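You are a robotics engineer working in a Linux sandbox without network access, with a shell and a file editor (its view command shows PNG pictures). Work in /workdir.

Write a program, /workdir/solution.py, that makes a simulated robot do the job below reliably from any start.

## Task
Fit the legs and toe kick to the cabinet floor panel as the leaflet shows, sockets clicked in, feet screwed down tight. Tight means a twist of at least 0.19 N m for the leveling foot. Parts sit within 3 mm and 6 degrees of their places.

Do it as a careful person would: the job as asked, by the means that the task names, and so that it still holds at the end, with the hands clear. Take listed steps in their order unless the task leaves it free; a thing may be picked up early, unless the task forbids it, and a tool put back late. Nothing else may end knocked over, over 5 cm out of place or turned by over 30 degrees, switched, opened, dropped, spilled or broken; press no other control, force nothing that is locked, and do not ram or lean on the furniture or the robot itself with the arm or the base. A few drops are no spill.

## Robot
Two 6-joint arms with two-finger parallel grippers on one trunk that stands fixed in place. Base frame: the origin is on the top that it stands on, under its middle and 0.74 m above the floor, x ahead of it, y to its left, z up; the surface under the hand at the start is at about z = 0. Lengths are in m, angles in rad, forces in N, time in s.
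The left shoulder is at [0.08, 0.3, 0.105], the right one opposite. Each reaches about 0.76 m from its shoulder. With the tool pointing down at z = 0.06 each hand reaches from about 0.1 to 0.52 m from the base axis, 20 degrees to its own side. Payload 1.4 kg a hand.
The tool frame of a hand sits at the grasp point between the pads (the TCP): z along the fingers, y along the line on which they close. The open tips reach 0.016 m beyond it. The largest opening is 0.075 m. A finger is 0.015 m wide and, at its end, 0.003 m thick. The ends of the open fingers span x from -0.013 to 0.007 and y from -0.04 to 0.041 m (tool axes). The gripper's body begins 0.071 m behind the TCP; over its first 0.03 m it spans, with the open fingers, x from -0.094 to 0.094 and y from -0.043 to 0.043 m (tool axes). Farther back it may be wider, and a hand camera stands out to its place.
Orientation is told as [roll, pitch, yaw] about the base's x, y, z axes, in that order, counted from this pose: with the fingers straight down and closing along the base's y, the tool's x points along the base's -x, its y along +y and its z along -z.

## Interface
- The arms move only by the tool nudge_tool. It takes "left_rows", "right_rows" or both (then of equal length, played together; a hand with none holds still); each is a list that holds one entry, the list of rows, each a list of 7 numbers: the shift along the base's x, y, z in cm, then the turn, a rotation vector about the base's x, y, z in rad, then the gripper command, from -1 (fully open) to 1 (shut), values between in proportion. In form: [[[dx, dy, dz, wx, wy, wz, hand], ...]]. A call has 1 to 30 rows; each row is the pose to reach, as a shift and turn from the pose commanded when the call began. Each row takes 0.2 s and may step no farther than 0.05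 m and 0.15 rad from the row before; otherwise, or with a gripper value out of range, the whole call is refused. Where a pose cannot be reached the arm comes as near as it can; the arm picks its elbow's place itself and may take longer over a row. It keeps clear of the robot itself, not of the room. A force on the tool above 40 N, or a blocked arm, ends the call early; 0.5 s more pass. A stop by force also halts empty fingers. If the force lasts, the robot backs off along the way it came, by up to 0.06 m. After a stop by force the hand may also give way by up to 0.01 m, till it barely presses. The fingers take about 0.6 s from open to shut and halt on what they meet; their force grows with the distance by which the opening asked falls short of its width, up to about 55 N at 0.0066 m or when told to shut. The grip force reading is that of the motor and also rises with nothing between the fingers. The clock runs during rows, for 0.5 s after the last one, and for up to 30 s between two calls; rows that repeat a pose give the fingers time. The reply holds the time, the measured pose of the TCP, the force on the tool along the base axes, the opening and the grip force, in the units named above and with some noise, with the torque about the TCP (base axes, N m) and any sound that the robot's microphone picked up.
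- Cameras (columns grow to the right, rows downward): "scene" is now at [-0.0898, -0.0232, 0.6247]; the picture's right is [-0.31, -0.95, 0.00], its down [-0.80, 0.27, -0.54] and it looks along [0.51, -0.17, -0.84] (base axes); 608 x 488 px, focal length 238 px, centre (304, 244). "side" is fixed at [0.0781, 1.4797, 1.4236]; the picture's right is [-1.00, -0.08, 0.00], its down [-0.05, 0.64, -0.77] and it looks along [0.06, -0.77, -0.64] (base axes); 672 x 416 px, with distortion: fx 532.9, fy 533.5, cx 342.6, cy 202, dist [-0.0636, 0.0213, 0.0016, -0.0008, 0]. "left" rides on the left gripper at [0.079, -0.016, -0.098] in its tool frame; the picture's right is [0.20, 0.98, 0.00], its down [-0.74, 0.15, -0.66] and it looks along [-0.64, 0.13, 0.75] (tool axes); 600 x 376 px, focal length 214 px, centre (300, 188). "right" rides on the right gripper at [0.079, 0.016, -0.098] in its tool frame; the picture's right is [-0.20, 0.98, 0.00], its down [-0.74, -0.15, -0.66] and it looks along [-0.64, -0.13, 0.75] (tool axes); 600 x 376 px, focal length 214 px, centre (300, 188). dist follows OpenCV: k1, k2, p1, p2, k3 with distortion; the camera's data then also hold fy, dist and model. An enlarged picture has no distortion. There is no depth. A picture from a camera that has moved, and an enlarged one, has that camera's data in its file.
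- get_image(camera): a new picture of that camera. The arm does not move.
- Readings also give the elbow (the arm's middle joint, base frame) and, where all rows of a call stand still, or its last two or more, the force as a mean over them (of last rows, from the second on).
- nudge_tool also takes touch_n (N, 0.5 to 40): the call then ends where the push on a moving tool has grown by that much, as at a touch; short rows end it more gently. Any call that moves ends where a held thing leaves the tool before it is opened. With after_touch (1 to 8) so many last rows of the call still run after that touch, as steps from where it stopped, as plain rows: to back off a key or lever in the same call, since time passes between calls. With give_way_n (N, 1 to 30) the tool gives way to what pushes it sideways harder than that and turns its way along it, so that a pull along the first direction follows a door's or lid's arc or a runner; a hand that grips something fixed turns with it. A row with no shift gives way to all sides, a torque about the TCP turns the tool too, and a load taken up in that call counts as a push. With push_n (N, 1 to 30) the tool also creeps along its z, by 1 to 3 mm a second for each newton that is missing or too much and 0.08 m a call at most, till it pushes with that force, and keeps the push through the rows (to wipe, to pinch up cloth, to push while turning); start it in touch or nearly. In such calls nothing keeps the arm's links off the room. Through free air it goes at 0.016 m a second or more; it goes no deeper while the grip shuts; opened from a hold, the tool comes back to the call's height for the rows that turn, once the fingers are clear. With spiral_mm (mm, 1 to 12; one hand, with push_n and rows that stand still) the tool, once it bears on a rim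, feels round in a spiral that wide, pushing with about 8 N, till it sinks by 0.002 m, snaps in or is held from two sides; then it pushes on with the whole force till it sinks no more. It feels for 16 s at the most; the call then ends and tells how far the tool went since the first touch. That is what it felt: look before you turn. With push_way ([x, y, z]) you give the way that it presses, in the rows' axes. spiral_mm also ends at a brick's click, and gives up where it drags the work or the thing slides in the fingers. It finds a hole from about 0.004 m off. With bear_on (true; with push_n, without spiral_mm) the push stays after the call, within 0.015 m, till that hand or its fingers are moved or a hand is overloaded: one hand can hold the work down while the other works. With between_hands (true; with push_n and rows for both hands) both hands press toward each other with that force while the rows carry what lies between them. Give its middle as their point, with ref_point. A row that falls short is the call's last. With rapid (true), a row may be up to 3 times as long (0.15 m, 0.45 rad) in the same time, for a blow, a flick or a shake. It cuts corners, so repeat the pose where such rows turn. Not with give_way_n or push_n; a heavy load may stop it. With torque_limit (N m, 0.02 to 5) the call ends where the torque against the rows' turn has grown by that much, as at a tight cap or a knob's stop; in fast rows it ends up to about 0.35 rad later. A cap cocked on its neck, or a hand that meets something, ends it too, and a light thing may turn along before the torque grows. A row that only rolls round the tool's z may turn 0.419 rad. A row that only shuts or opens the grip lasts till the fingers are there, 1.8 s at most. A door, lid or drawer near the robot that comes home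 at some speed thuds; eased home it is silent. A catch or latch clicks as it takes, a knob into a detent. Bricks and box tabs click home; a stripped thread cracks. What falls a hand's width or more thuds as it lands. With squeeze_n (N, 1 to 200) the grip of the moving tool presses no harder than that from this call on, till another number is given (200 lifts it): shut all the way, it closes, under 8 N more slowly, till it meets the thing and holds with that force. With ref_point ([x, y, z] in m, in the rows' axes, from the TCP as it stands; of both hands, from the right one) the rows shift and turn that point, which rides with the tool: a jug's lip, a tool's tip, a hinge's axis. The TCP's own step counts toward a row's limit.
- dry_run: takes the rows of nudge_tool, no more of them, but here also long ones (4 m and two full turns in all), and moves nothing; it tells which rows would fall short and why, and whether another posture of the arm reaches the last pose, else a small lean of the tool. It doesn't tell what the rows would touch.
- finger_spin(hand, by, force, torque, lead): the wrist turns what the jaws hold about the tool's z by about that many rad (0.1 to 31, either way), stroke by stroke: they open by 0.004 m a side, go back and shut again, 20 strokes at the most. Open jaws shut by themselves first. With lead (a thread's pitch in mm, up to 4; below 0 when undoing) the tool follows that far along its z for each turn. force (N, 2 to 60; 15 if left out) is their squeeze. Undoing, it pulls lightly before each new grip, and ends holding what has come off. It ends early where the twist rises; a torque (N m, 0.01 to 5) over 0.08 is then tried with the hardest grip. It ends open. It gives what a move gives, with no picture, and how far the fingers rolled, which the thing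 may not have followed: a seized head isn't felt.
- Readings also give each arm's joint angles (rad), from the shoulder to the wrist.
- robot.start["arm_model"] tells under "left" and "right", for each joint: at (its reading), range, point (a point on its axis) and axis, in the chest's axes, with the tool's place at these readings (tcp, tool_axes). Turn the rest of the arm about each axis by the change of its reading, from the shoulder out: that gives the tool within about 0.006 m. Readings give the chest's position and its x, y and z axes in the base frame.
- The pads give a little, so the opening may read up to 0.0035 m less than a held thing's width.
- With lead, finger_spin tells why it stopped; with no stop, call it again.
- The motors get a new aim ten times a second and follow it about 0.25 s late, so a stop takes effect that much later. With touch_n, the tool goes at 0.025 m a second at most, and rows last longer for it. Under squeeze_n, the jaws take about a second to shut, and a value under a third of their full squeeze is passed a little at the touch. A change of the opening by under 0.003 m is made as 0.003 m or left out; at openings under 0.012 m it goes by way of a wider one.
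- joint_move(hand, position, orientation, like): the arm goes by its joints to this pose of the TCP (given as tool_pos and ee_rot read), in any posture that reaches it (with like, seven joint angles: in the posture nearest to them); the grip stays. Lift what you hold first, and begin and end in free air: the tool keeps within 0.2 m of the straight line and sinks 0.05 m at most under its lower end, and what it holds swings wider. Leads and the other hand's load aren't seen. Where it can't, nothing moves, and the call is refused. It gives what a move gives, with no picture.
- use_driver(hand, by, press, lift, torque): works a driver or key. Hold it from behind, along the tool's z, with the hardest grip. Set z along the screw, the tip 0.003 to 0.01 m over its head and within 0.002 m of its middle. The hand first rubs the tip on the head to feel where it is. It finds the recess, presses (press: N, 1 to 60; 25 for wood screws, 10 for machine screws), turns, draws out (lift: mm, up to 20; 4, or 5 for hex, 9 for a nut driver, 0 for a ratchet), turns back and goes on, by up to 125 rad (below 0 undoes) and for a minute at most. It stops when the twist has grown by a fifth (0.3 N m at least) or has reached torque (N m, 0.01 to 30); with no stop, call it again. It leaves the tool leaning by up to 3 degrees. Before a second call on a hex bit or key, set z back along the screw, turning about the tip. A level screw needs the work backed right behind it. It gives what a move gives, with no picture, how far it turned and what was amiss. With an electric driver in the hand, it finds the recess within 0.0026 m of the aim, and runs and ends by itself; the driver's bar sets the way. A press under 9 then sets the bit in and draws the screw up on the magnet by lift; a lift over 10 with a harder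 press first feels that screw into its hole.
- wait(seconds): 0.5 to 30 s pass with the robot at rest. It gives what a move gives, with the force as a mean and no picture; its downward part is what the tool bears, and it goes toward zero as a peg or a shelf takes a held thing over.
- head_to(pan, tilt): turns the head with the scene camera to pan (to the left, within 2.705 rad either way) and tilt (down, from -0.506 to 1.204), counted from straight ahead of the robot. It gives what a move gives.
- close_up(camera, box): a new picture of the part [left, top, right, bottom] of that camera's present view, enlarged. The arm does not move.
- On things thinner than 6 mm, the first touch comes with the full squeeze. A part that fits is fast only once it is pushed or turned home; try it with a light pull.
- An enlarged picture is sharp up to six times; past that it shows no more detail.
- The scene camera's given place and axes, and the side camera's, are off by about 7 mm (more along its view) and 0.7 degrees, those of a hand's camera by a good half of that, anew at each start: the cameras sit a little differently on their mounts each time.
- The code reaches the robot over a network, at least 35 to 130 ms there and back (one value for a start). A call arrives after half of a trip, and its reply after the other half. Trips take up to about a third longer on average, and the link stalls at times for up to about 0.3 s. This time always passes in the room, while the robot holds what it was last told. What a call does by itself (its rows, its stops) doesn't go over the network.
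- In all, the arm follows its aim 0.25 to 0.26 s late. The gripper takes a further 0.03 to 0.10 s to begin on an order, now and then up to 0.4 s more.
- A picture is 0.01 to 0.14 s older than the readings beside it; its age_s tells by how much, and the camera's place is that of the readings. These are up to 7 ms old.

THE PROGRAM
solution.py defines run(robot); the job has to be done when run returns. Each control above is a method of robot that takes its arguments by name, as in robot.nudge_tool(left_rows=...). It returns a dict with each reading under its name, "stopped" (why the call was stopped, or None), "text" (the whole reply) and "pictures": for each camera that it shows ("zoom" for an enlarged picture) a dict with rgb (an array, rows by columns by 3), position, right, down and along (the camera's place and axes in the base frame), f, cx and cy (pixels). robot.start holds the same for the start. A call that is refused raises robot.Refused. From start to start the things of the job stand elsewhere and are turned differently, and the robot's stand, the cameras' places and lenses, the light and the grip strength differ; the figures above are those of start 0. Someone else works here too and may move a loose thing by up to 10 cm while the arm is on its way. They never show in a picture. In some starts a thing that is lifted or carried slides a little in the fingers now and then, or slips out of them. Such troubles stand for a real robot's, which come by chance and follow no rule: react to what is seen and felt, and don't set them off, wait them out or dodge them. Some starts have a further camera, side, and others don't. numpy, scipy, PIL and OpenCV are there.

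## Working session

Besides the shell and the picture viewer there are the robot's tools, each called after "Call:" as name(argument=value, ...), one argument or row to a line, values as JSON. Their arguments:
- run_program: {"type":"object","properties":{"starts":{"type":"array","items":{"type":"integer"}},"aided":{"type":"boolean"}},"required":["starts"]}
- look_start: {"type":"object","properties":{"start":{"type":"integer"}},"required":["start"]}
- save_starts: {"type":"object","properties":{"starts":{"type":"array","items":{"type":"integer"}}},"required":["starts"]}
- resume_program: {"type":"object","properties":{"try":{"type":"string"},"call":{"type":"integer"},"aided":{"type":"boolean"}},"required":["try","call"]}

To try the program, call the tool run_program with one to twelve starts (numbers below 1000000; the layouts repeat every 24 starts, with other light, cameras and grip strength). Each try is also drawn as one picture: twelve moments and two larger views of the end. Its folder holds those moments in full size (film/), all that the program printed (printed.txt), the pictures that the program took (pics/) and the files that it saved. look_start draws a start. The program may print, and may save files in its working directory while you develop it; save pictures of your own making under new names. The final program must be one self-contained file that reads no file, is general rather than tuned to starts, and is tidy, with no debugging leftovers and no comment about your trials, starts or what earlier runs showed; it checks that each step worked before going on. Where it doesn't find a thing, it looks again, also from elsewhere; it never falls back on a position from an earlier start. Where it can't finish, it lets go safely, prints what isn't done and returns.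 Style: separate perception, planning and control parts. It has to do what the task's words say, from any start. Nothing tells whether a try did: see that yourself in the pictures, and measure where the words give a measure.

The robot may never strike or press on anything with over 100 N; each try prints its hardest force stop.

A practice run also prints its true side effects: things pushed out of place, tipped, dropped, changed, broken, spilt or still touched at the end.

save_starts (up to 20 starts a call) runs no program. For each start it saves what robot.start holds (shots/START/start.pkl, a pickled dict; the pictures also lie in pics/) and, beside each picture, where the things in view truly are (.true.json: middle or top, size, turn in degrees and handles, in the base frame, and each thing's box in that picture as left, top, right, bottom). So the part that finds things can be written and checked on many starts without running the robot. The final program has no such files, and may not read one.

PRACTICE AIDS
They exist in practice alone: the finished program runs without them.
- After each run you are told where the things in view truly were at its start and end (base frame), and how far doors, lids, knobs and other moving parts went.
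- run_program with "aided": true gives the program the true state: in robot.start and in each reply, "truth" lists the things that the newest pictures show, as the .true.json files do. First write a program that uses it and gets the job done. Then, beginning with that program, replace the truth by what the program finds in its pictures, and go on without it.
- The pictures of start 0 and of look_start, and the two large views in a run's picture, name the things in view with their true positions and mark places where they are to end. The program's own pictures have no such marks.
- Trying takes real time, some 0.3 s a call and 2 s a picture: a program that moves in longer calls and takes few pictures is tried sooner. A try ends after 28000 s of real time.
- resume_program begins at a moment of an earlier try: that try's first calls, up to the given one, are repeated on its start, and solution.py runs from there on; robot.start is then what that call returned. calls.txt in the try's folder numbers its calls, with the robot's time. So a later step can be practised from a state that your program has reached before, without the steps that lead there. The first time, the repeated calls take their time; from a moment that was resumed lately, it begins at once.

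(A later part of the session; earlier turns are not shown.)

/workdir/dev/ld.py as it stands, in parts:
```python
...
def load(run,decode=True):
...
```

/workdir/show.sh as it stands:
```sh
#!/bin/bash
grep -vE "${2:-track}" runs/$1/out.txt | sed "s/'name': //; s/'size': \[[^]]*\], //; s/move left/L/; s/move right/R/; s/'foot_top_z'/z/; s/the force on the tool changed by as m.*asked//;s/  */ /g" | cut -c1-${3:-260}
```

```bash
cd /workdir; grep -nE "toe kick|SETBACK|CARRY" runs/037_start67/out.txt | cut -c1-210 | awk 'NR<70'
```

```text
8:[3 9s] missing ['toe kick board', 'leaflet', 'leg socket', 'leg socket', 'leg socket', 'leg socket', 'kick board clip', 'kick board clip', 'leg post', 'leg post', 'leg post', 'leg post', 'leveling foot', 'lev
30:[22 66s]     try toe kick board q 0.71 n 260 s 2.7 d 0.42 [356  76   3] None err [-8.6 -3.9 -0.6] yaw -1.1 tilt 0/0.4
31:[22 66s]     try toe kick board q 0.71 n 260 s 2.6 d 0.42 [356  76   3] None err [-8.6 -3.9 -0.6] yaw -1.1 tilt 0/0.4
32:[22 66s]     try toe kick board q 0.72 n 260 s 2.5 d 0.42 [356  76   3] None err [-8.5 -4.  -0.5] yaw -1.1 tilt 0/0.4
33:[22 66s]     try toe kick board q 0.71 n 260 s 2.8 d 0.42 [356  76   3] None err [-8.6 -3.9 -0.6] yaw -1.1 tilt 0/0.4
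34:[22 66s]     try toe kick board q 0.72 n 260 s 3.3 d 0.42 [356  76   4] None err [-8.5 -4.  -0.5] yaw -1.0 tilt 0/0.4
35:[22 66s]     FOUND toe kick board q 0.72 n 260 s 2.5 d 0.42 [357  76   4] True err [-8.5 -4.2 -0.3] yaw -1.1 tilt 0/0.4
190:[50 227s] CARRY left leg socket [0.25 0.29 0.  ] [ 0.34 -0.04  0.01] True 3.8067313691814753 [ 1.75 -9.9  19.95]
245:[79 319s] CARRY right leg socket [0.1  0.14 0.  ] [ 0.34 -0.31  0.01] True 4.435595428086842 [ 20.91 -12.07 118.57]
305:[110 440s] CARRY left leg socket [ 0.28  0.16 -0.  ] [ 0.21 -0.04  0.01] True 3.4991654687044678 [ 0.  0. 30.]
362:[148 516s] CARRY left leg socket [ 0.15  0.22 -0.  ] [ 0.1 -0.1  0. ] False 6.614345731298446 [-2.62  9.77 29.92]
387:[168 547s] CARRY right leg socket [ 0.1 -0.1  0. ] [ 0.21 -0.31  0.01] True 3.017492977465186 [  0.   0. 120.]
441:[195 622s] CARRY left kick board clip [ 0.36  0.16 -0.  ] [ 0.34 -0.04  0.02] True 8.622285458774389 [-0.87 -9.97 -9.97]
496:[224 708s] CARRY left kick board clip [ 0.5   0.16 -0.  ] [ 0.1 -0.1  0. ] False 12.373417376577613 [-0.87 -9.97 -9.97]
512:[234 734s] SETBACK the fingers don't get round the kick board clip 
515:[235 736s] CARRY left kick board clip [ 0.49  0.16 -0.  ] [ 0.1 -0.1  0. ] False 12.837286791017235 [ -1.75  -9.9  -19.95]
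543:[254 794s] CARRY right kick board clip [ 0.1 -0.1  0. ] [ 0.33 -0.31  0.02] True 6.965024250830867 [  0.   0. -10.]
607:[284 907s] CARRY right leg post [ 0.4  -0.44  0.  ] [ 0.34 -0.04  0.02] True 1.2909302654667831 [ -5.24 -19.54 -29.69]
666:[311 989s] CARRY right leg post [ 0.33 -0.43  0.  ] [ 0.34 -0.31  0.02] True 1.6938060554393752 [-0.87 -9.97 -9.97]
739:[339 1082s] CARRY right leg post [ 0.26 -0.43  0.  ] [ 0.21 -0.04  0.02] True 1.5247281578549075 [ -1.75  -9.9  -19.95]
811:[370 1166s] CARRY right leg post [ 0.19 -0.43  0.  ] [ 0.21 -0.31  0.02] True 3.6358392823932846 [ -1.75  -9.9  -19.95]
894:[402 1254s] CARRY right toe kick board [0.36 0.07 0.  ] [ 0.38 -0.18  0.03] True 2.8788284119716776 [ 15.69 -15.69  89.  ]
898:[405 1265s]     track toe kick board q 0.24 n 246 s 0.5 d 0.37 [358  73   4] False err [-7.5  0.9 -0.2] yaw -1.0 tilt 15/0.3
902:[406 1268s]     track toe kick board q 0.18 n 136 s 5.0 d 0.37 [352  71   5] False err [-13.5  -1.    0.6] yaw -0.8 tilt 15/0.2
907:[408 1272s]     track toe kick board q 0.17 n 260 s 0.7 d 0.37 [353  73   4] False err [-12.3   1.1  -0. ] yaw -1.0 tilt 15/0.3
911:[408 1273s] FORGET toe kick board [0.36 0.07 0.  ]
912:[408 1274s] SETBACK the toe kick board is not where it was 
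921:[410 1281s]     try toe kick board q 0.60 n 185 s 0.2 d 0.68 [474 562   5] None err [108.6 490.3   0.5] yaw 47.3 tilt 15/0.1
922:[410 1281s]     try toe kick board q 0.56 n 260 s 0.7 d 0.77 [526 638   4] None err [161.3 565.5  -0.5] yaw 47.4 tilt 15/0.2
923:[410 1281s]     try toe kick board None
924:[410 1281s]     try toe kick board q 0.57 n 197 s 7.3 d 0.68 [473 562   5] None err [107.9 489.7   0.6] yaw 47.3 tilt 15/0.2
925:[410 1282s]     try toe kick board q 0.59 n 186 s 12.9 d 0.68 [471 560   5] None err [106.  487.5   0.8] yaw 47.3 tilt 15/0.1
926:[410 1282s]     try toe kick board q 0.40 n 206 s 4.6 d 0.43 [381  38   4] None err [ 15.9 -34.5   0.2] yaw -0.2 tilt 15/0.3
927:[410 1282s] missing ['toe kick board']
932:[412 1287s]     try toe kick board q 0.52 n 260 s 1.0 d 0.38 [382 386   4] None err [ 16.9 313.7   0.3] yaw -0.7 tilt 15/0.2
933:[412 1287s]     try toe kick board q 0.52 n 260 s 1.1 d 0.38 [383 386   4] None err [ 18.2 313.7   0.4] yaw -0.6 tilt 15/0.1
934:[412 1288s] missing ['toe kick board']
943:[415 1296s]     try toe kick board q 0.56 n 105 s 0.4 d 0.51 [344  44   4] None err [-21.1 -27.7   0.2] yaw 2.4 tilt 15/0.1
944:[415 1297s]     try toe kick board q 0.55 n 103 s 1.6 d 0.51 [341  48   4] None err [-24.5 -24.3   0.2] yaw 0.3 tilt 15/0.3
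945:[415 1297s]     try toe kick board q 0.55 n 102 s 3.0 d 0.51 [341  47   4] None err [-24.5 -25.4   0.2] yaw 0.6 tilt 15/0.2
946:[415 1297s] missing ['toe kick board']
949:[418 1304s]     try toe kick board q 0.37 n 260 s 2.0 d 0.33 [428 432   4] None err [ 62.7 359.7  -0.4] yaw -1.7 tilt 15/0.4
950:[418 1304s]     try toe kick board q 0.36 n 260 s 3.2 d 0.33 [441 431   4] None err [ 75.5 358.7  -0.5] yaw -1.3 tilt 15/0.5
951:[418 1304s]     try toe kick board q 0.39 n 260 s 3.3 d 0.32 [395 433   3] None err [ 30.4 360.9  -0.5] yaw -1.4 tilt 15/0.5
952:[418 1304s]     try toe kick board q 0.38 n 260 s 2.6 d 0.33 [446 432   4] None err [ 81.1 359.5  -0.5] yaw -1.8 tilt 15/0.4
953:[418 1305s]     try toe kick board q 0.62 n 32 s 13.7 d 0.53 [417 717   4] None err [ 52.4 645.4   0.3] yaw 76.2 tilt 15/0.1
954:[418 1305s] missing ['toe kick board']
962:[421 1313s]     try toe kick board None
963:[421 1313s]     try toe kick board None
964:[421 1313s]     try toe kick board None
965:[421 1313s]     try toe kick board None
966:[421 1313s]     try toe kick board None
967:[421 1314s]     try toe kick board q 0.53 n 203 s 1.7 d 0.70 [295 435   4] None err [-70.1 363.2  -0.1] yaw 84.8 tilt 15/0.3
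968:[421 1314s] missing ['toe kick board']
971:[424 1322s]     try toe kick board q 0.35 n 250 s 20.8 d 0.32 [188 543   5] None err [-177.6  471.1    0.9] yaw -0.6 tilt 15/0.8
972:[424 1323s]     try toe kick board q 0.36 n 242 s 19.4 d 0.33 [169 543   5] None err [-196.   471.3    0.9] yaw -0.6 tilt 15/0.8
973:[424 1323s]     try toe kick board q 0.39 n 249 s 12.2 d 0.32 [252 542   5] None err [-113.3  470.7    1.1] yaw -0.4 tilt 15/1.0
974:[424 1323s]     try toe kick board q 0.52 n 234 s 15.2 d 0.57 [562 743   3] None err [196.5 672.1  -1.2] yaw 48.8 tilt 15/1.4
975:[424 1323s] missing ['toe kick board']
984:[427 1332s] missing ['toe kick board']
992:[430 1341s]     try toe kick board None
993:[430 1341s]     try toe kick board q 0.39 n 33 s 1.8 d 0.69 [ 130 -432    4] None err [-235.4 -503.9    0.1] yaw -59.1 tilt 15/0.1
994:[430 1341s]     try toe kick board q 0.39 n 33 s 1.1 d 0.69 [ 128 -433    4] None err [-236.7 -504.6    0. ] yaw -59.6 tilt 15/0.1
995:[430 1341s]     try toe kick board q 0.36 n 236 s 0.4 d 0.31 [344  42   4] None err [-21.2 -30.5   0. ] yaw -1.0 tilt 15/0.0
996:[430 1341s]     try toe kick board q 0.36 n 236 s 0.3 d 0.31 [344  42   4] None err [-21.1 -30.5  -0. ] yaw -1.0 tilt 15/0.0
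997:[430 1341s] missing ['toe kick board']
1005:[433 1350s]     try toe kick board None
1006:[433 1350s]     try toe kick board None
1007:[433 1350s] missing ['toe kick board']
```

```bash
cd /workdir/dev; cat ld.py; cat v.py; cat > /tmp/a.py <<'EOF'
from ld import *
import sys
L=load(sys.argv[1],False); last=None
for e in L:
    for t in e[3].get('truth') or []:
        if 'toe kick' in t['name']:
            k=(tuple(t['centre']),t['yaw'],t.get('tilt'))
            if k!=last: print(e[0],k)
            last=k
EOF
PYTHONPATH=. python /tmp/a.py 037_start67 | head -20; cd ..; ./show.sh 037_start67 track 200 | awk -F'[][ ]' '$2>=195 && $2<=240' | grep -vE "try|spin"
```

```text
import pickle, cv2, numpy as np, glob
np.set_printoptions(precision=4,suppress=True,linewidth=160)
def load(run,decode=True):
    out=[]; f=open(glob.glob(f'/workdir/runs/{run}/log.pkl')[0],'rb')
    while True:
        try: e=pickle.load(f)
        except Exception: break
        if decode:
            for p in e[3]['pictures'].values(): p['rgb']=cv2.imdecode(p['rgb'],1)
        out.append(e)
    return out
def mont(ims,cols,out='/workdir/pics/a.png',scale=1,labels=None):
    ims=[cv2.resize(i,None,fx=scale,fy=scale,interpolation=cv2.INTER_AREA if scale<1 else cv2.INTER_CUBIC) for i in ims]
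    ims=[i if i.ndim==3 else np.dstack([i]*3) for i in ims]
    h=max(i.shape[0] for i in ims); w=max(i.shape[1] for i in ims)
    W=np.zeros((h*((len(ims)+cols-1)//cols),w*cols,3),np.uint8)
    for j,i in enumerate(ims):
        W[j//cols*h:j//cols*h+i.shape[0],j%cols*w:j%cols*w+i.shape[1]]=i
        if labels: cv2.putText(W,str(labels[j]),(j%cols*w+3,j//cols*h+14),0,0.5,(255,255,0),1)
    cv2.imwrite(out,W[...,::-1])
import sys; from ld import *
L=load(sys.argv[1]); ns=[int(a) for a in sys.argv[3:]]
P=[(e[0],list(e[3]['pictures'].values())[0]['rgb']) for e in L if e[1] in('get_image','close_up') and (not ns or e[0] in ns)]
c=int(sys.argv[2]); mont([p[1] for p in P],c,scale=min(1,2.7/c),labels=[p[0] for p in P])
[195 622s] FITTED leg socket [ 0.21 0.28 -0.07 -3.82 5.42 0.73]
[195 622s] checkpoint 195 []
[195 622s] CARRY left kick board clip [ 0.36 0.16 -0. ] [ 0.34 -0.04 0.02] True 8.622285458774389 [-0.87 -9.97 -9.97]
[196 626s] R t 362.9 tool [ 190.1 -452. 196.9] lead [ 967 12 433 -87 -19 -726] F [1.3, -1.1, -0.5] T [-0.08, -0.08, 0.09] w 0.0644 
[197 629s] L t 365.9 tool [353.1 156.9 66.5] lead [-1256 -591 35 357 -19 -289] F [-7.6, 4.0, -1.0] T [-0.09, -0.02, -0.05] w 0.064 
[200 634s] L t 369.6 tool [358.3 154.6 44.5] lead [ -5 -19 -68 89 -5 -1] F [0.0, 0.3, 2.0] T [0.03, 0.09, -0.05] w 0.064 
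[202 638s] L t 372.8 tool [359.6 155.6 22.7] lead [ 3 -24 -37 67 5 2] F [-0.3, -0.6, 1.7] T [0.0, 0.09, 0.03] w 0.064 
[202 638s] pick miss [ 1.22 -0.32 0.65 -0.93 0.18 -1.13] [ 1.57 -1.59 5.52 -4.55 -5.79 -0.81]
[203 642s] L t 374.4 tool [359.9 155.5 22.5] lead [ -1 5 17 -14 3 -1] F [0.9, -0.5, 3.8] T [0.17, 0.09, 0.01] w 0.047 
[203 642s] gripped 0.047 0.049
[204 644s] L t 375.8 tool [358.2 156.4 62.6] lead [ -1 41 135 -184 3 -1] F [-2.0, 0.5, -3.6] T [-0.03, -0.12, 0.05] w 0.047 
[205 647s] L t 377.2 tool [395.4 151.2 106.6] lead [ 25 -167 372 -251 -9 -25] F [-10.2, 2.3, -4.0] T [-0.11, -0.07, -0.1] w 0.0481 
[206 649s] L t 378.4 tool [372.4 83.6 141.5] lead [-190 20 114 -67 21 32] F [-6.7, 3.8, -5.2] T [0.02, -0.1, 0.13] w 0.0455 
[207 651s] L t 379.9 tool [341.6 -44.8 93.1] lead [-271 -260 231 20 -53 -337] F [0.7, -0.2, 0.9] T [-0.03, 0.05, -0.09] w 0.0455 
[208 652s] MOVED kick board clip 0.23 [ -0.46 -0.4 -12.98 32.34 184.21 173.83]
[210 661s] L t 384.0 tool [332.4 -38.6 83. ] lead [ -52 183 -330 283 -91 133] F [4.9, -6.1, 4.2] T [0.08, 0.09, 0.05] w 0.0455 
[211 669s] L t 387.2 tool [334.2 -42.5 84.5] lead [ -3 -10 24 -10 0 6] F [5.8, -5.6, 3.2] T [0.14, 0.08, -0.04] w 0.0455 
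[212 674s] L t 390.4 tool [333.9 -41.9 84.6] lead [ -1 -9 11 -11 1 -2] F [6.4, -6.6, 1.6] T [0.13, 0.1, -0.04] w 0.0455 
[215 682s] L t 394.3 tool [335.4 -41.4 82.1] lead [ 3 -15 4 1 3 0] F [2.8, -4.2, 4.0] T [0.11, 0.11, 0.07] w 0.0455 
[215 682s] at [ 0.75 -0.16 0.36 -1.51 -1.16 -0.46]
[216 686s] L t 395.6 tool [334.6 -40.4 72.4] lead [ -2 -33 18 -17 -1 1] F [0.8, -1.0, 1.8] T [0.08, 0.0, -0.06] w 0.0455 
[216 686s] at [-0.51 1.59 -9.46 19.77 12.72 -1.23]
[216 686s] at [-0.51 1.59 -9.46 19.77 12.72 -1.23]
[217 688s] L t 397.0 tool [335.2 -40.9 58.4] lead [ -2 15 -49 96 -6 -1] F [3.3, -5.7, 2.8] T [0.12, 0.04, 0.02] w 0.0455 
[218 693s] L t 399.2 tool [334.2 -40.4 55.7] lead [ -2 -21 18 -19 -1 -1] F [2.7, -3.2, 12.1] T [0.15, 0.11, -0.02] w 0.0455 
[219 696s] L t 400.3 tool [333.8 -41.1 57.4] lead [-2 59 52 43 -9 -4] F [-3.0, 4.5, 1.4] T [-0.06, -0.05, -0.05] w 0.0455 
[220 697s] L t 401.3 tool [334. -41.1 58.3] lead [-2 13 18 4 -3 -1] F [2.2, -2.2, 0.6] T [0.09, 0.02, 0.0] w 0.0455 
[220 697s] pushed 12 [-0.75 0.38 0.51 5.39 2.12 -0.66] 
[221 699s] L t 402.4 tool [334.3 -40.9 58.2] lead [ 0 -7 13 -11 -1 2] F [0.7, -1.3, 0.9] T [0.08, -0.04, -0.02] w 0.0655 
[222 700s] L t 403.8 tool [335.1 -40.8 101.9] lead [ 2 -6 184 -188 -2 2] F [-4.5, 6.0, -3.7] T [-0.1, -0.07, 0.04] w 0.0655 
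[224 705s] MOVED kick board clip 0.54 [-0.24 0.35 -1.11 4.98 7.57 -7.45]
[224 705s] FITTED kick board clip [-0.43 0.52 -0.65 5.04 -4.61 -2.75]
[224 705s] checkpoint 224 []
[224 708s] CARRY left kick board clip [ 0.5 0.16 -0. ] [ 0.1 -0.1 0. ] False 12.373417376577613 [-0.87 -9.97 -9.97]
[225 713s] L t 408.2 tool [430. 155.5 150. ] lead [ 532 11 158 -262 229 792] F [1.8, -1.9, -0.4] T [0.09, -0.1, 0.11] w 0.0655 
[226 715s] L t 409.6 tool [485.8 162.5 70.8] lead [ 75 -269 90 130 -53 -389] F [-8.5, 2.3, -1.6] T [0.02, 0.11, -0.11] w 0.0655 
[229 720s] L t 411.6 tool [490.5 160.7 70.4] lead [ 5 19 -25 1 -38 -294] F [6.0, -1.7, 2.2] T [-0.02, 0.07, -0.11] w 0.0655 
[230 723s] L t 414.6 tool [491.7 162.4 49.7] lead [ 0 5 -77 81 5 -3] F [3.0, -0.9, 2.5] T [0.0, 0.08, 0.02] w 0.0655 
[232 726s] L t 417.8 tool [492.3 163.3 29.5] lead [ -1 -5 -61 70 -1 -1] F [4.6, -2.7, 1.4] T [0.01, 0.08, 0.01] w 0.0655 
[232 726s] pick miss [ 1.35 -0.12 7.27 -5.69 -10.45 0.19] [ 0.87 -1.65 6.36 -0.41 -2.52 0.48]
[233 730s] L t 421.0 tool [488.4 164.1 18.7] lead [ -5 4 -16 7 -4 -4] F [8.7, -2.4, 3.2] T [0.0, 0.12, 0.01] w 0.0655 
[233 730s] pick miss [-2.57 0.74 -3.58 1.78 0.54 -0.16] [-0.93 -1.13 3.86 0.48 -2.24 0.4 ]
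[234 734s] L t 424.2 tool [493.4 162.4 26.5] lead [ -2 4 35 -24 5 -3] F [1.4, 0.0, 2.0] T [0.02, 0.11, 0.01] w 0.0655 
[234 734s] pick miss [ 2.51 -0.93 4.27 -8.54 -10.94 -0.26] [ 0.83 -1.78 6.84 -3.8 -7.71 0.27]
[234 734s] SETBACK the fingers don't get round the kick board clip 
[235 735s] L t 425.3 tool [492.7 161.4 49.9] lead [ -5 15 99 -102 3 -4] F [-5.1, 1.6, -3.3] T [-0.01, -0.1, -0.02] w 0.0655 
[235 735s] checkpoint 235 []
[235 736s] CARRY left kick board clip [ 0.49 0.16 -0. ] [ 0.1 -0.1 0. ] False 12.837286791017235 [ -1.75 -9.9 -19.95]
[236 738s] L t 427.1 tool [491. 162.8 65.2] lead [ -1 -4 58 -64 -1 0] F [-0.1, 0.1, -1.2] T [0.0, -0.08, 0.0] w 0.0655 
[239 745s] L t 431.1 tool [490.2 164.4 42.7] lead [ 2 2 -101 93 4 3] F [10.6, -4.0, 1.6] T [0.03, 0.12, 0.03] w 0.0655 Traceback (most recent call last):
  File "/tmp/a.py", line 1, in <module>
    from ld import *
  File "/workdir/dev/ld.py", line 1, in <module>
    import pickle, cv2, numpy as np, glob
ModuleNotFoundError: No module named 'cv2'
```

```bash
cd /workdir/dev; echo $PYTHONPATH; cp /tmp/a.py tr.py; python tr.py 037_start67 | head -20
```

```text
0 ((0.365, 0.08, 0.042), 0.0, 0)
207 ((0.365, 0.072, 0.042), 0.0, 15)
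```

```bash
cd /workdir/dev; cat > /tmp/b.py <<'EOF'
from ld import *
L=load('037_start67',False)
for e in L[203:210]:
    print(e[0],e[1],[ (t['name'],t['centre'],t['yaw'],t.get('tilt')) for t in e[3].get('truth') or [] if 'kick' in t['name']])
    if e[1]=='nudge_tool': print(len(e[2]['left_rows'][0]), np.round(e[2]['left_rows'][0][-1],2))
EOF
cp /tmp/b.py x.py; python x.py; python v.py 037_start67 3 198 199 201 208 209 227; cat ../src/20_parts.py
```

```text
203 nudge_tool [('kick board clip', [0.383, 0.164, 0.015], -83.0, 0), ('kick board clip', [0.512, 0.181, 0.015], -62.0, 0), ('toe kick board', [0.365, 0.08, 0.042], 0.0, 0)]
2 [0. 0. 0. 0. 0. 0. 1.]
204 nudge_tool [('kick board clip', [0.381, 0.165, 0.054], -83.0, 1), ('kick board clip', [0.512, 0.181, 0.015], -62.0, 0), ('toe kick board', [0.365, 0.08, 0.042], 0.0, 0)]
4 [ 0.26 -0.18  5.36 -0.01 -0.01 -0.    1.  ]
205 nudge_tool [('kick board clip', [0.418, 0.161, 0.084], -78.0, 12), ('kick board clip', [0.512, 0.181, 0.015], -62.0, 0), ('toe kick board', [0.365, 0.08, 0.042], 0.0, 0)]
2 [ 4.01 -0.27  3.6   0.03  0.04  0.07  1.  ]
206 nudge_tool [('kick board clip', [0.401, 0.092, 0.116], -84.0, 11), ('kick board clip', [0.512, 0.181, 0.015], -62.0, 0), ('toe kick board', [0.365, 0.08, 0.042], 0.0, 0)]
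3 [-2.97 -7.13  3.39 -0.05 -0.04 -0.24  1.  ]
207 nudge_tool [('kick board clip', [0.372, -0.035, 0.068], -81.0, 10), ('kick board clip', [0.512, 0.181, 0.015], -62.0, 0), ('toe kick board', [0.365, 0.072, 0.042], 0.0, 15)]
4 [ -2.86 -12.52  -4.68   0.01  -0.     0.08   1.  ]
208 get_image [('kick board clip', [0.372, -0.035, 0.068], -81.0, 10), ('kick board clip', [0.512, 0.181, 0.015], -62.0, 0), ('toe kick board', [0.365, 0.072, 0.042], 0.0, 15)]
209 close_up [('kick board clip', [0.372, -0.035, 0.068], -81.0, 10), ('kick board clip', [0.512, 0.181, 0.015], -62.0, 0), ('toe kick board', [0.365, 0.072, 0.042], 0.0, 15)]


# ======================================================================================
# The parts, the fixtures and the gripper.  A part's origin is the middle of its underside.
# ======================================================================================

PANEL_TOP = 0.018
HOLES = [(0.055, 0.135), (0.055, -0.135), (-0.075, 0.135), (-0.075, -0.135)]  # kick side first
SOCKET_SPIGOT, SOCKET_FLANGE_TOP, SOCKET_HEIGHT = 0.010, 0.014, 0.038
BARREL = SOCKET_HEIGHT - SOCKET_FLANGE_TOP
FLANGE_TOP = PANEL_TOP + SOCKET_FLANGE_TOP - SOCKET_SPIGOT  # of a fitted socket, over the table
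CLIP_SLOT, CLIP_FLOOR, CLIP_HEIGHT = 0.0438, 0.003, 0.030
POST_SPIGOT, POST_SHOULDER, POST_HEIGHT = 0.025, 0.082, 0.106
FOOT_HUB, FOOT_HEIGHT = 0.028, 0.040
THREAD_LENGTH, THREAD_PITCH = 0.009, 0.003
BOARD_LENGTH, BOARD_THICKNESS, BOARD_HEIGHT = 0.380, 0.012, 0.076
FIXTURE_FLOOR = 0.004
SHEET_RISE = np.array([0.149, 0.0, 0.262])
FINGER_TIP = 0.019
PAD = np.array([-0.003, 0.0, 0.006])


def turned_shape(steps, rims, extra_edges=(), extra_solids=()):
    """A stack of cylinders (radius, low, high) with visible rims (radius, height)."""
    cylinders = [Cylinder(*step) for step in steps]
    edges = [circle_edge(radius, z, int(12 + 1200 * radius)) for radius, z in rims]
    return Shape(cylinders + list(extra_solids), edges + list(extra_edges), cylinders)


def socket_shapes():
    steps = [(0.0165, 0, SOCKET_SPIGOT), (0.027, SOCKET_SPIGOT, SOCKET_FLANGE_TOP),
             (0.020, SOCKET_FLANGE_TOP, SOCKET_HEIGHT)]
    rims = [(0.0163, 0), (0.027, 0.0098), (0.027, 0.0138), (0.0201, 0.0138), (0.0201, SOCKET_HEIGHT)]
    bore = loop_edge(ring(0.0143, SOCKET_HEIGHT, 6), 2.5 * MM)
    return turned_shape(steps, rims, [bore]), turned_shape(steps, rims)


def clip_shapes():
    steps, rims = [(0.0245, 0, 0.022)], [(0.0245, 0), (0.0245, 0.022), (0.0206, 0.022)]
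    near, far, wall, half = 0.0335, 0.053, 0.003, 0.016
    solids = [Box(0.02, near, -0.008, 0.008, 0, 0.022), Box(near, far, -half, half, 0, CLIP_FLOOR),
              Box(near, near + wall, -half, half, 0, 0.029), Box(far - wall, far, -half, half, 0, 0.029)]
    edges = [line_edge((x, -half, z), (x, half, z), 3 * MM)
             for x, z in [(near, CLIP_HEIGHT), (far, CLIP_HEIGHT), (far, 0), (far - wall, CLIP_FLOOR)]]
    for side in (-1, 1):
        edges += [line_edge((x, side * half, CLIP_FLOOR), (x, side * half, 0.026))
                  for x in (near, near + wall, far - wall, far)]
        edges += [line_edge((near, side * half, 0), (far, side * half, 0)),
                  line_edge((0.025, side * 0.008, 0.022), (near, side * 0.008, 0.022))]
    return turned_shape(steps, rims, edges, solids), turned_shape(steps, rims)


def post_shapes():
    steps = [(0.018, POST_SPIGOT, POST_SHOULDER - MM), (0.0057, POST_SHOULDER, POST_HEIGHT - MM)]
    rims = [(0.018, 0.0252), (0.018, POST_SHOULDER - MM), (0.017, POST_SHOULDER), (0.0049, POST_HEIGHT)]
    corners = ring(0.0139, 0.0, 6)
    spigot = [loop_edge(corners, 2.5 * MM)] + [line_edge(c, c + 0.02 * Z, 3 * MM) for c in corners]
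    whole = turned_shape(steps, rims, spigot, [Cylinder(0.0119, 0, POST_SPIGOT)])
    return whole, turned_shape(steps, rims)


def foot_shapes():
    shape = turned_shape([(0.018, 0, FOOT_HUB), (0.027, FOOT_HUB, FOOT_HEIGHT - 1.5 * MM)],
                         [(0.0178, 0), (0.027, FOOT_HUB), (0.0261, FOOT_HEIGHT)])
    return shape, shape


def board_shapes():
    box = Box(-BOARD_THICKNESS / 2, BOARD_THICKNESS / 2, -BOARD_LENGTH / 2, BOARD_LENGTH / 2, 0, BOARD_HEIGHT)
    shape = Shape([box], [box.edges()])
    return shape, shape


def panel_shapes():
    box = Box(-0.12, 0.12, -0.19, 0.19, 0, PANEL_TOP)
    label = loop_edge(rectangle(0.0992, 0.119, -0.1, 0.1, PANEL_TOP))
    holes = [circle_edge(0.0173, PANEL_TOP, 36, hole) for hole in HOLES]
    return Shape([box], [loop_edge(box.corners[4:]), label] + holes), Shape([box], [label])


def leaflet_shapes():
    """The leaflet's stand; its origin is the middle of the sheet's lower edge and it leans toward +x."""
    sheet = 0.002 * Z + np.outer([-0.21, 0.21, 0.21, -0.21], Y) + np.outer([0, 0, 1, 1], SHEET_RISE)
    shape = Shape([Solid(np.vstack([sheet, rectangle(0.002, 0.19, -0.21, 0.21, 0)]))], [loop_edge(sheet, 6 * MM)])
    return shape, shape


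class Kind:
    """What is known of a sort of part.

    The probe is the share of its shape that looks the same however the part is turned; the period is the turn
    after which all of it does.  It is gripped across this width and at this height; rise is how far the hand
    keeps above it, or it above its seat, to be clear.
    """

    def __init__(self, name, shapes, count, period, width=None, grip_height=None, rise=0.045):
        self.name, self.count, self.period = name, count, period
        self.shape, self.probe = shapes
        self.width, self.grip_height, self.rise = width, grip_height, rise


SOCKET = Kind("leg socket", socket_shapes(), 4, np.pi / 3, 0.040, 0.031)
CLIP = Kind("kick board clip", clip_shapes(), 2, 2 * np.pi, 0.049, 0.017)
POST = Kind("leg post", post_shapes(), 4, np.pi / 3, 0.036, 0.066, rise=0.065)
FOOT = Kind("leveling foot", foot_shapes(), 4, 10 * DEG, 0.054, 0.034, rise=0.038)
BOARD = Kind("toe kick board", board_shapes(), 1, np.pi, BOARD_THICKNESS, 0.055)
PANEL = Kind("floor panel", panel_shapes(), 1, 2 * np.pi)
LEAFLET = Kind("leaflet", leaflet_shapes(), 1, 2 * np.pi)
KINDS = (PANEL, BOARD, LEAFLET, SOCKET, CLIP, POST, FOOT)

STANDS = {POST: Shape([Cylinder(0.044, -FIXTURE_FLOOR, 0.016)]),
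          BOARD: Shape([Box(-0.027, 0.027, y - 0.03, y + 0.03, -FIXTURE_FLOOR, 0.02) for y in (-0.12, 0.12)])}
MAST = Shape([Cylinder(0.055, 0, 0.1), Cylinder(0.04, 0.1, 0.6)])
ARM_BASE = Shape([Cylinder(0.055, -0.1, 0.15), Box(-0.044, 0.044, -0.107, 0.107, -0.1, 0.03)])
TABLE = Shape([Box(-1, 1, -1, 1, -0.1, 0)])
SURROUNDINGS = Shape([Box(-1, 1, -1, -0.74, 0, 1), Box(-1, 1, 0.74, 1, 0, 1), Box(-1, -0.2, -1, 1, 0, 1)])
UNSEEN = Shape([Box(-1, 1, -1, 1, -1, 0.12)])

BOARD_END = Box(-BOARD_THICKNESS / 2, BOARD_THICKNESS / 2, BOARD_LENGTH / 2 - 0.04, BOARD_LENGTH / 2, 0, BOARD_HEIGHT)

FINGER_SECTIONS = [(FINGER_TIP, -0.004, 0.003), (-0.008, -0.029, 0.007), (-0.033, -0.05, 0.017),
                   (-0.05, -0.071, 0.024), (-0.071, -0.089, 0.024)]  # height, back edge, thickness
FINGER_OUTLINE = np.array([(-28.6, 0.7, -9.4), (-5.7, -0.1, 15.1), (5.0, 1.9, 18.8), (5.1, 7.6, -12.3),
                           (5.5, 22.1, -47.6)]) * MM


def finger_shape(side):
    """The finger on the tool's +y or -y side, with the origin on its pad."""
    cuts = [rectangle(back, 0.006, 0, side * thickness, z) for z, back, thickness in FINGER_SECTIONS]
    return Shape([Solid(np.vstack(pair)) for pair in zip(cuts, cuts[1:])])


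def finger_edges(opening, eye):
    """The outlines of both fingers as the hand's camera sees them, in the tool's axes about the eye."""
    edges = []
    for side in (-1, 1):
        outline = FINGER_OUTLINE * (1, side, 1) + side * opening / 2 * Y - eye
        outline = outline if side * outline[0, 1] > 4 * MM else outline[2:]
        edges += [line_edge(a, b, 2 * MM) for a, b in zip(outline, outline[1:])]
    return Shape([], edges)


def hand_spheres(opening):
    """Centres in the tool's frame and radii of spheres that fill the fingers, the gripper's body and the camera."""
    finger = [(0.016, 0.0025, (-0.003, 0.004)), (0.006, 0.003, (-0.011, 0.003)), (-0.004, 0.004, (-0.02, -0.009, 0.002)),
              (-0.017, 0.006, (-0.029, -0.015, 0.0)), (-0.033, 0.0095, (-0.04, -0.022, -0.004)),
              (-0.052, 0.013, (-0.056, -0.034, -0.007)), (-0.065, 0.011, (-0.08,))]
    spheres = [(x, side * (opening / 2 + 0.9 * r), z, r) for z, r, xs in finger for x in xs for side in (-1, 1)]
    spheres += [(x, y, -0.087, 0.023) for x in (-0.073, -0.044, -0.015) for y in (-0.027, 0, 0.027)]
    spheres += [(-0.044, 0, z, 0.036) for z in (-0.12, -0.15, -0.18)]
    spheres += [(x, y, z, 0.021) for x, z in ((0.083, -0.105), (0.055, -0.125), (0.02, -0.135)) for y in (-0.014, 0.014)]
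    return np.array(spheres)


FINGERS = {side: finger_shape(side) for side in (-1, 1)}
PALM = Shape([Box(-0.094, 0.007, -0.05, 0.05, -0.11, -0.062)])
```

View /workdir/pics/a.png

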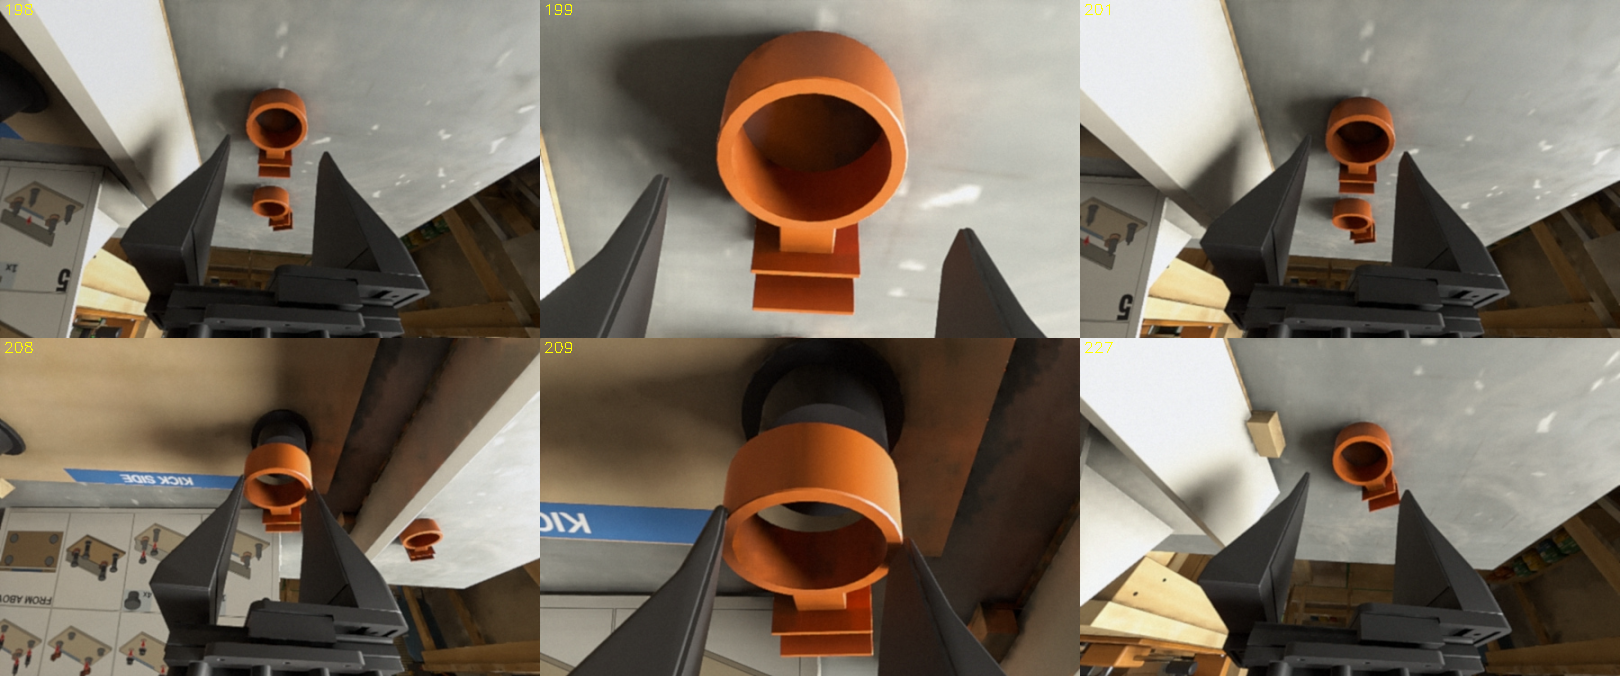

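```bash
cd /workdir/dev; python tr.py 037_start51 | head -24; cd ..; ./show.sh 037_start51 track 220 | awk -F'[][ ]' '$2>=395 && $2<=414' | grep -vE "try|spin"; grep -E "FOUND toe|CARRY.*toe|FITTED toe" runs/037_start51/out.txt | cut -c1-200
```

```text
0 ((0.365, 0.08, 0.042), 0.0, 0)
413 ((0.362, 0.08, 0.042), -1.0, 0)
661 ((0.362, 0.081, 0.042), 0.0, 1)
662 ((0.358, 0.077, 0.082), 0.0, 2)
663 ((0.348, 0.107, 0.118), 6.0, 7)
664 ((0.389, -0.105, 0.254), 50.0, 11)
665 ((0.412, -0.083, 0.137), 91.0, 10)
666 ((0.397, -0.171, 0.108), 90.0, 2)
669 ((0.395, -0.17, 0.095), 90.0, 1)
670 ((0.397, -0.169, 0.097), 90.0, 1)
673 ((0.398, -0.168, 0.083), 90.0, 1)
674 ((0.397, -0.168, 0.065), 90.0, 1)
675 ((0.397, -0.168, 0.062), 90.0, 0)
678 ((0.397, -0.169, 0.064), 90.0, 0)
679 ((0.397, -0.168, 0.064), 90.0, 0)
680 ((0.398, -0.168, 0.062), 90.0, 3)
721 ((0.399, -0.168, 0.062), 90.0, 3)
886 ((0.399, -0.168, 0.062), 90.0, 4)
911 ((0.399, -0.168, 0.062), 90.0, 3)
936 ((0.399, -0.168, 0.062), 90.0, 4)
[395 1210s] R t 671.9 tool [ 226.6 -308.3 159. ] lead [ 0 -7 270 -258 1 2] F [-4.3, 0.6, -6.5] T [-0.01, -0.13, -0.01] w 0.0597 
[396 1212s] FITTED leg post [ 0.35 0.17 0.04 -2.41 -4.2 0.27]
[396 1212s] checkpoint 396 []
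[396 1212s] CARRY right toe kick board [0.37 0.08 0. ] [ 0.4 -0.17 0.03] True 6.610665004617289 [ 23.51 -23.51 87.75]
[397 1215s] R t 675.4 tool [ 187.9 -447.7 194.8] lead [ 820 28 109 41 -69 -381] F [0.1, 2.5, -3.8] T [0.09, -0.04, 0.09] w 0.0597 
[398 1217s] L t 677.3 tool [363.1 361.2 165.6] lead [-672 -320 94 279 13 141] F [-7.8, -0.1, -4.4] T [-0.06, -0.05, -0.04] w 0.075 
[401 1221s] L t 680.8 tool [260.8 134.4 176.1] lead [-959 304 -236 13 -17 411] F [4.0, -1.5, 2.3] T [-0.02, 0.09, 0.03] w 0.075 
[404 1227s] L t 685.5 tool [188.9 454.5 196.2] lead [1638 13 125 -299 6 -559] F [1.0, -0.7, -3.9] T [0.14, 0.0, 0.03] w 0.075 
[405 1231s] R t 689.7 tool [402.4 -6.1 158.3] lead [-1607 -948 883 56 -333 -730] F [0.1, -1.7, -0.9] T [0.06, 0.15, -0.01] w 0.0357 
[406 1232s] R t 690.9 tool [366. 78.2 114.9] lead [-188 -92 -24 132 -53 -113] F [-4.1, -5.9, -1.4] T [0.04, -0.08, -0.05] w 0.0357 
[409 1237s] R t 694.5 tool [364.8 79.7 89.6] lead [ -3 10 -96 86 -7 -1] F [2.6, 3.0, 3.2] T [-0.07, 0.07, 0.03] w 0.0357 
[411 1240s] R t 697.8 tool [364.7 79.7 63. ] lead [ 0 0 -89 91 0 -1] F [2.2, 4.0, 1.6] T [-0.09, 0.04, -0.02] w 0.0357 
[411 1240s] pick miss [ 0.06 -0.06 -0.48 1.82 -7.59 -2.54] [0.17 0.25 2.61 1.74 1.51 1.34]
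[412 1242s] R t 699.0 tool [364.8 79.5 62.6] lead [ 1 4 2 -2 0 1] F [0.9, 3.2, 2.4] T [-0.12, 0.14, -0.05] w 0.0118 
[412 1242s] gripped 0.0118 0.012
[413 1244s] R t 700.9 tool [364.7 80.5 109.5] lead [ 2 -5 204 -190 6 -1] F [-0.1, -0.1, 0.3] T [-0.02, 0.0, 0.0] w 0.0 STOP row 4 (right hand): the held thing left the tool; the commanded 
[413 1244s] SETBACK stopped in row 4 (right hand): the held thing left the tool; the commanded pose is now the measured one 
[413 1244s] LOST toe kick board 0.0
[414 1245s] R t 702.0 tool [364.8 80.4 109.4] lead [ 0 0 -1 1 0 0] F [-0.1, 0.3, 1.3] T [0.0, 0.03, -0.03] w 0.02 
[414 1245s] checkpoint 414 []
[36 101s]     FOUND toe kick board q 0.78 n 260 s 1.8 d 0.39 [371  82   4] True err [ 5.9  2.  -0.3] yaw 0.5 tilt 0/0.3
[396 1212s] CARRY right toe kick board [0.37 0.08 0.  ] [ 0.4  -0.17  0.03] True 6.610665004617289 [ 23.51 -23.51  87.75]
[441 1324s]     FOUND toe kick board q 0.70 n 260 s 0.9 d 0.63 [262 699   4] True err [-100.1  618.8   -0. ] yaw 81.5 tilt 0/0.1
[531 1637s]     FOUND toe kick board q 0.70 n 246 s 0.2 d 0.70 [589 789   4] True err [227.5 708.6   0. ] yaw 44.6 tilt 0/0.1
[647 2023s]     FOUND toe kick board q 0.78 n 260 s 36.1 d 0.37 [367  80   5] True err [ 4.8 -0.6  0.9] yaw 0.8 tilt 0/0.5
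[647 2023s] CARRY right toe kick board [0.37 0.08 0.  ] [ 0.4  -0.17  0.03] True 9.457398472923936 [-23.51 -23.51 -87.75]
[688 2107s] FITTED toe kick board [ 0.24  0.47 -2.34 -2.46 51.58 -0.53]
```

```bash
cd /workdir; cat src/50_filter.py | sed -n 95,201p; sed -n '/^def scan_lines/,/^def [a-z_]*(/p' src/40_vision.py
```

```text
def camera_pose(data):
    return pose(nearest_rotation(np.transpose([data["right"], data["down"], data["along"]])), data["position"])


class ArmModel:
    """Where an arm's tool and camera truly are, given the joint angles that it reads."""

    JITTER = variances([0.5 * MM] * 3, [0.12 * DEG] * 3)
    known = True

    def __init__(self, hand, start, estimate):
        self.hand, self.estimate = hand, estimate
        self.chain = Chain(start["arm_model"][hand], start["chest position"])
        self.angles, self.opening = self.chain.start, start[hand + "_width"]
        self.stand = shift(*self.chain.base)
        self.read_mount = inverse(self.chain.forward(self.angles)) @ camera_pose(start["pictures"][hand])
        axes = turned(self.read_mount[:3, :3])
        self.base = estimate.unknown(self.stand, variances([7 * MM] * 3, [1.0 * DEG] * 3))
        self.bends = estimate.unknown(np.zeros(11), variances([0.8 * DEG] * 3, [2.5 * DEG] * 3,
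                                                              np.array([0.06, 0.08, 0.35, 0.35, 0.35]) * DEG))
        self.jitter = estimate.unknown(pose(), self.JITTER)
        self.mount = estimate.unknown(self.read_mount, axes @ variances(3 * MM, 3 * MM, 5.5 * MM, [0.3 * DEG] * 3) @ axes.T)

    def read(self, angles):
        """Takes a new reading.  The error that the model leaves out fades and renews as the arm moves."""
        keep = np.exp(-length(angles - self.angles) / 0.5)
        self.angles, self.jitter.value = angles, nudged(pose(), keep * difference(self.jitter.value, pose()))
        self.estimate.loosen(self.jitter, (1 - keep ** 2) * self.JITTER, keep)

    def bend(self, angles):
        return self.bends.value[:6] + np.r_[0, self.bends.value[6:]] * self.chain.weight_torques(angles)

    def frames(self, angles):
        """The true tool poses and joint places for postures as they are read."""
        tools, _, joints = self.chain.frames(angles + self.bend(angles))
        placed = self.base.value @ inverse(self.stand)
        return placed @ tools @ self.jitter.value, apply(placed, joints)

    def postures(self, tools):
        """The joint angles that are read when the tool is truly at these poses."""
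        bent = self.chain.backward(self.stand @ inverse(self.base.value) @ tools @ inverse(self.jitter.value))
        return bent - self.bend(bent - self.bends.value[:6])

    @property
    def frame(self):
        return self.frames(self.angles)[0]

    def belief(self):
        tool, axes, joints = self.chain.frames(self.angles + self.bend(self.angles))
        per_joint = np.c_[np.cross(axes, tool[:3, 3] - joints), axes].T
        arm = Belief(tool)
        arm.slope[:, self.bends.span] = np.c_[per_joint, (per_joint * self.chain.weight_torques(self.angles))[:, 1:]]
        return self.base.belief() @ Belief(inverse(self.stand)) @ arm @ self.jitter.belief()

    def camera(self):
        return self.belief() @ self.mount.belief()


class Thing:
    """One part.  Its pose is kept relative to what carries it: the room, the panel or a hand."""

    def __init__(self, kind, estimate):
        self.kind, self.estimate, self.pose = kind, estimate, estimate.unknown()
        self.last_seen, self.sightings = None, 0
        self.forget()

    def put(self, parent, frame, spread):
        """Sets the pose in the parent's frame; the spread is given in that frame's axes."""
        self.parent, self.misses, self.in_stand = parent, 0, False
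        self.estimate.reset(self.pose, frame, spread)

    def forget(self):
        if self.known and self.sightings > 2:
            self.last_seen = self.frame[:3, 3] * (1, 1, 0)
        self.put(None, None, np.zeros((6, 6)))
        self.sightings = 0
        self.fitted, self.spin_known = False, self.kind not in (SOCKET, CLIP, POST)

    def loosen(self, spread):
        self.estimate.loosen(self.pose, spread)

    def leeway(self):
        """The spread by which it may have been pushed about, or have slid in the fingers."""
        if self.held:
            pivot = lever(self.pose.value[:3, 3] - PAD)
            return pivot @ variances(4 * MM, 0.4 * MM, 4 * MM, 1.2 * DEG, 7 * DEG, 4 * DEG) @ pivot.T
        rocking = (2 * MM, 1.5 * DEG, 1.5 * DEG) if self.fitted else (0.2 * MM, 0.1 * DEG, 0.1 * DEG)
        return variances(4 * MM, 4 * MM, rocking, (1.5 if self.shape.radius > 0.1 else 6) * DEG)

    @property
    def held(self):
        return isinstance(self.parent, ArmModel)

    @property
    def known(self):
        return self.pose.value is not None and (self.parent is None or self.parent.known)

    @property
    def shape(self):
        return self.kind.shape if self.spin_known else self.kind.probe

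    @property
    def frame(self):
        return self.pose.value if self.parent is None else self.parent.frame @ self.pose.value

    def belief(self):
        return self.pose.belief() if self.parent is None else self.parent.belief() @ self.pose.belief()
def scan_lines(fit, camera, rails, inside):
    """Poses in the room, best first, that lay a long level edge of the shape on a straight line in the picture.

    A rail is a resting pose that puts such an edge along the y axis, with that edge's height.
    """
    view, found = inverse(camera), []
    slides = pose(position=np.outer(np.arange(-0.2, 0.2, 4 * MM), Y))
    for line, (rest, height) in itertools.product(fit.picture.straight_lines(36)[:70], rails):
        ends = on_plane(fit.picture, camera, line, height)
        run, middle = ends[1] - ends[0], ends.mean(axis=0)
        if not inside(middle) or length(run) > 0.45:
            continue
        for sense in (-1, 1):
            rail = shift(*middle[:2]) @ spin(np.arctan2(-sense * run[0], sense * run[1]))
            edges = fit.shape.edges_from((inverse(rail @ rest) @ camera)[:3, 3])[::2]
            if len(edges):
                frames = rail @ slides @ rest
                scores = fit.picture.agreement(view @ frames, edges, 2.0).mean(axis=1)
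                found.append((scores.max(), frames[scores.argmax()]))
    return [frame for _, frame in sorted(found, key=lambda item: -item[0])]


def scan_label(blue, camera):
```

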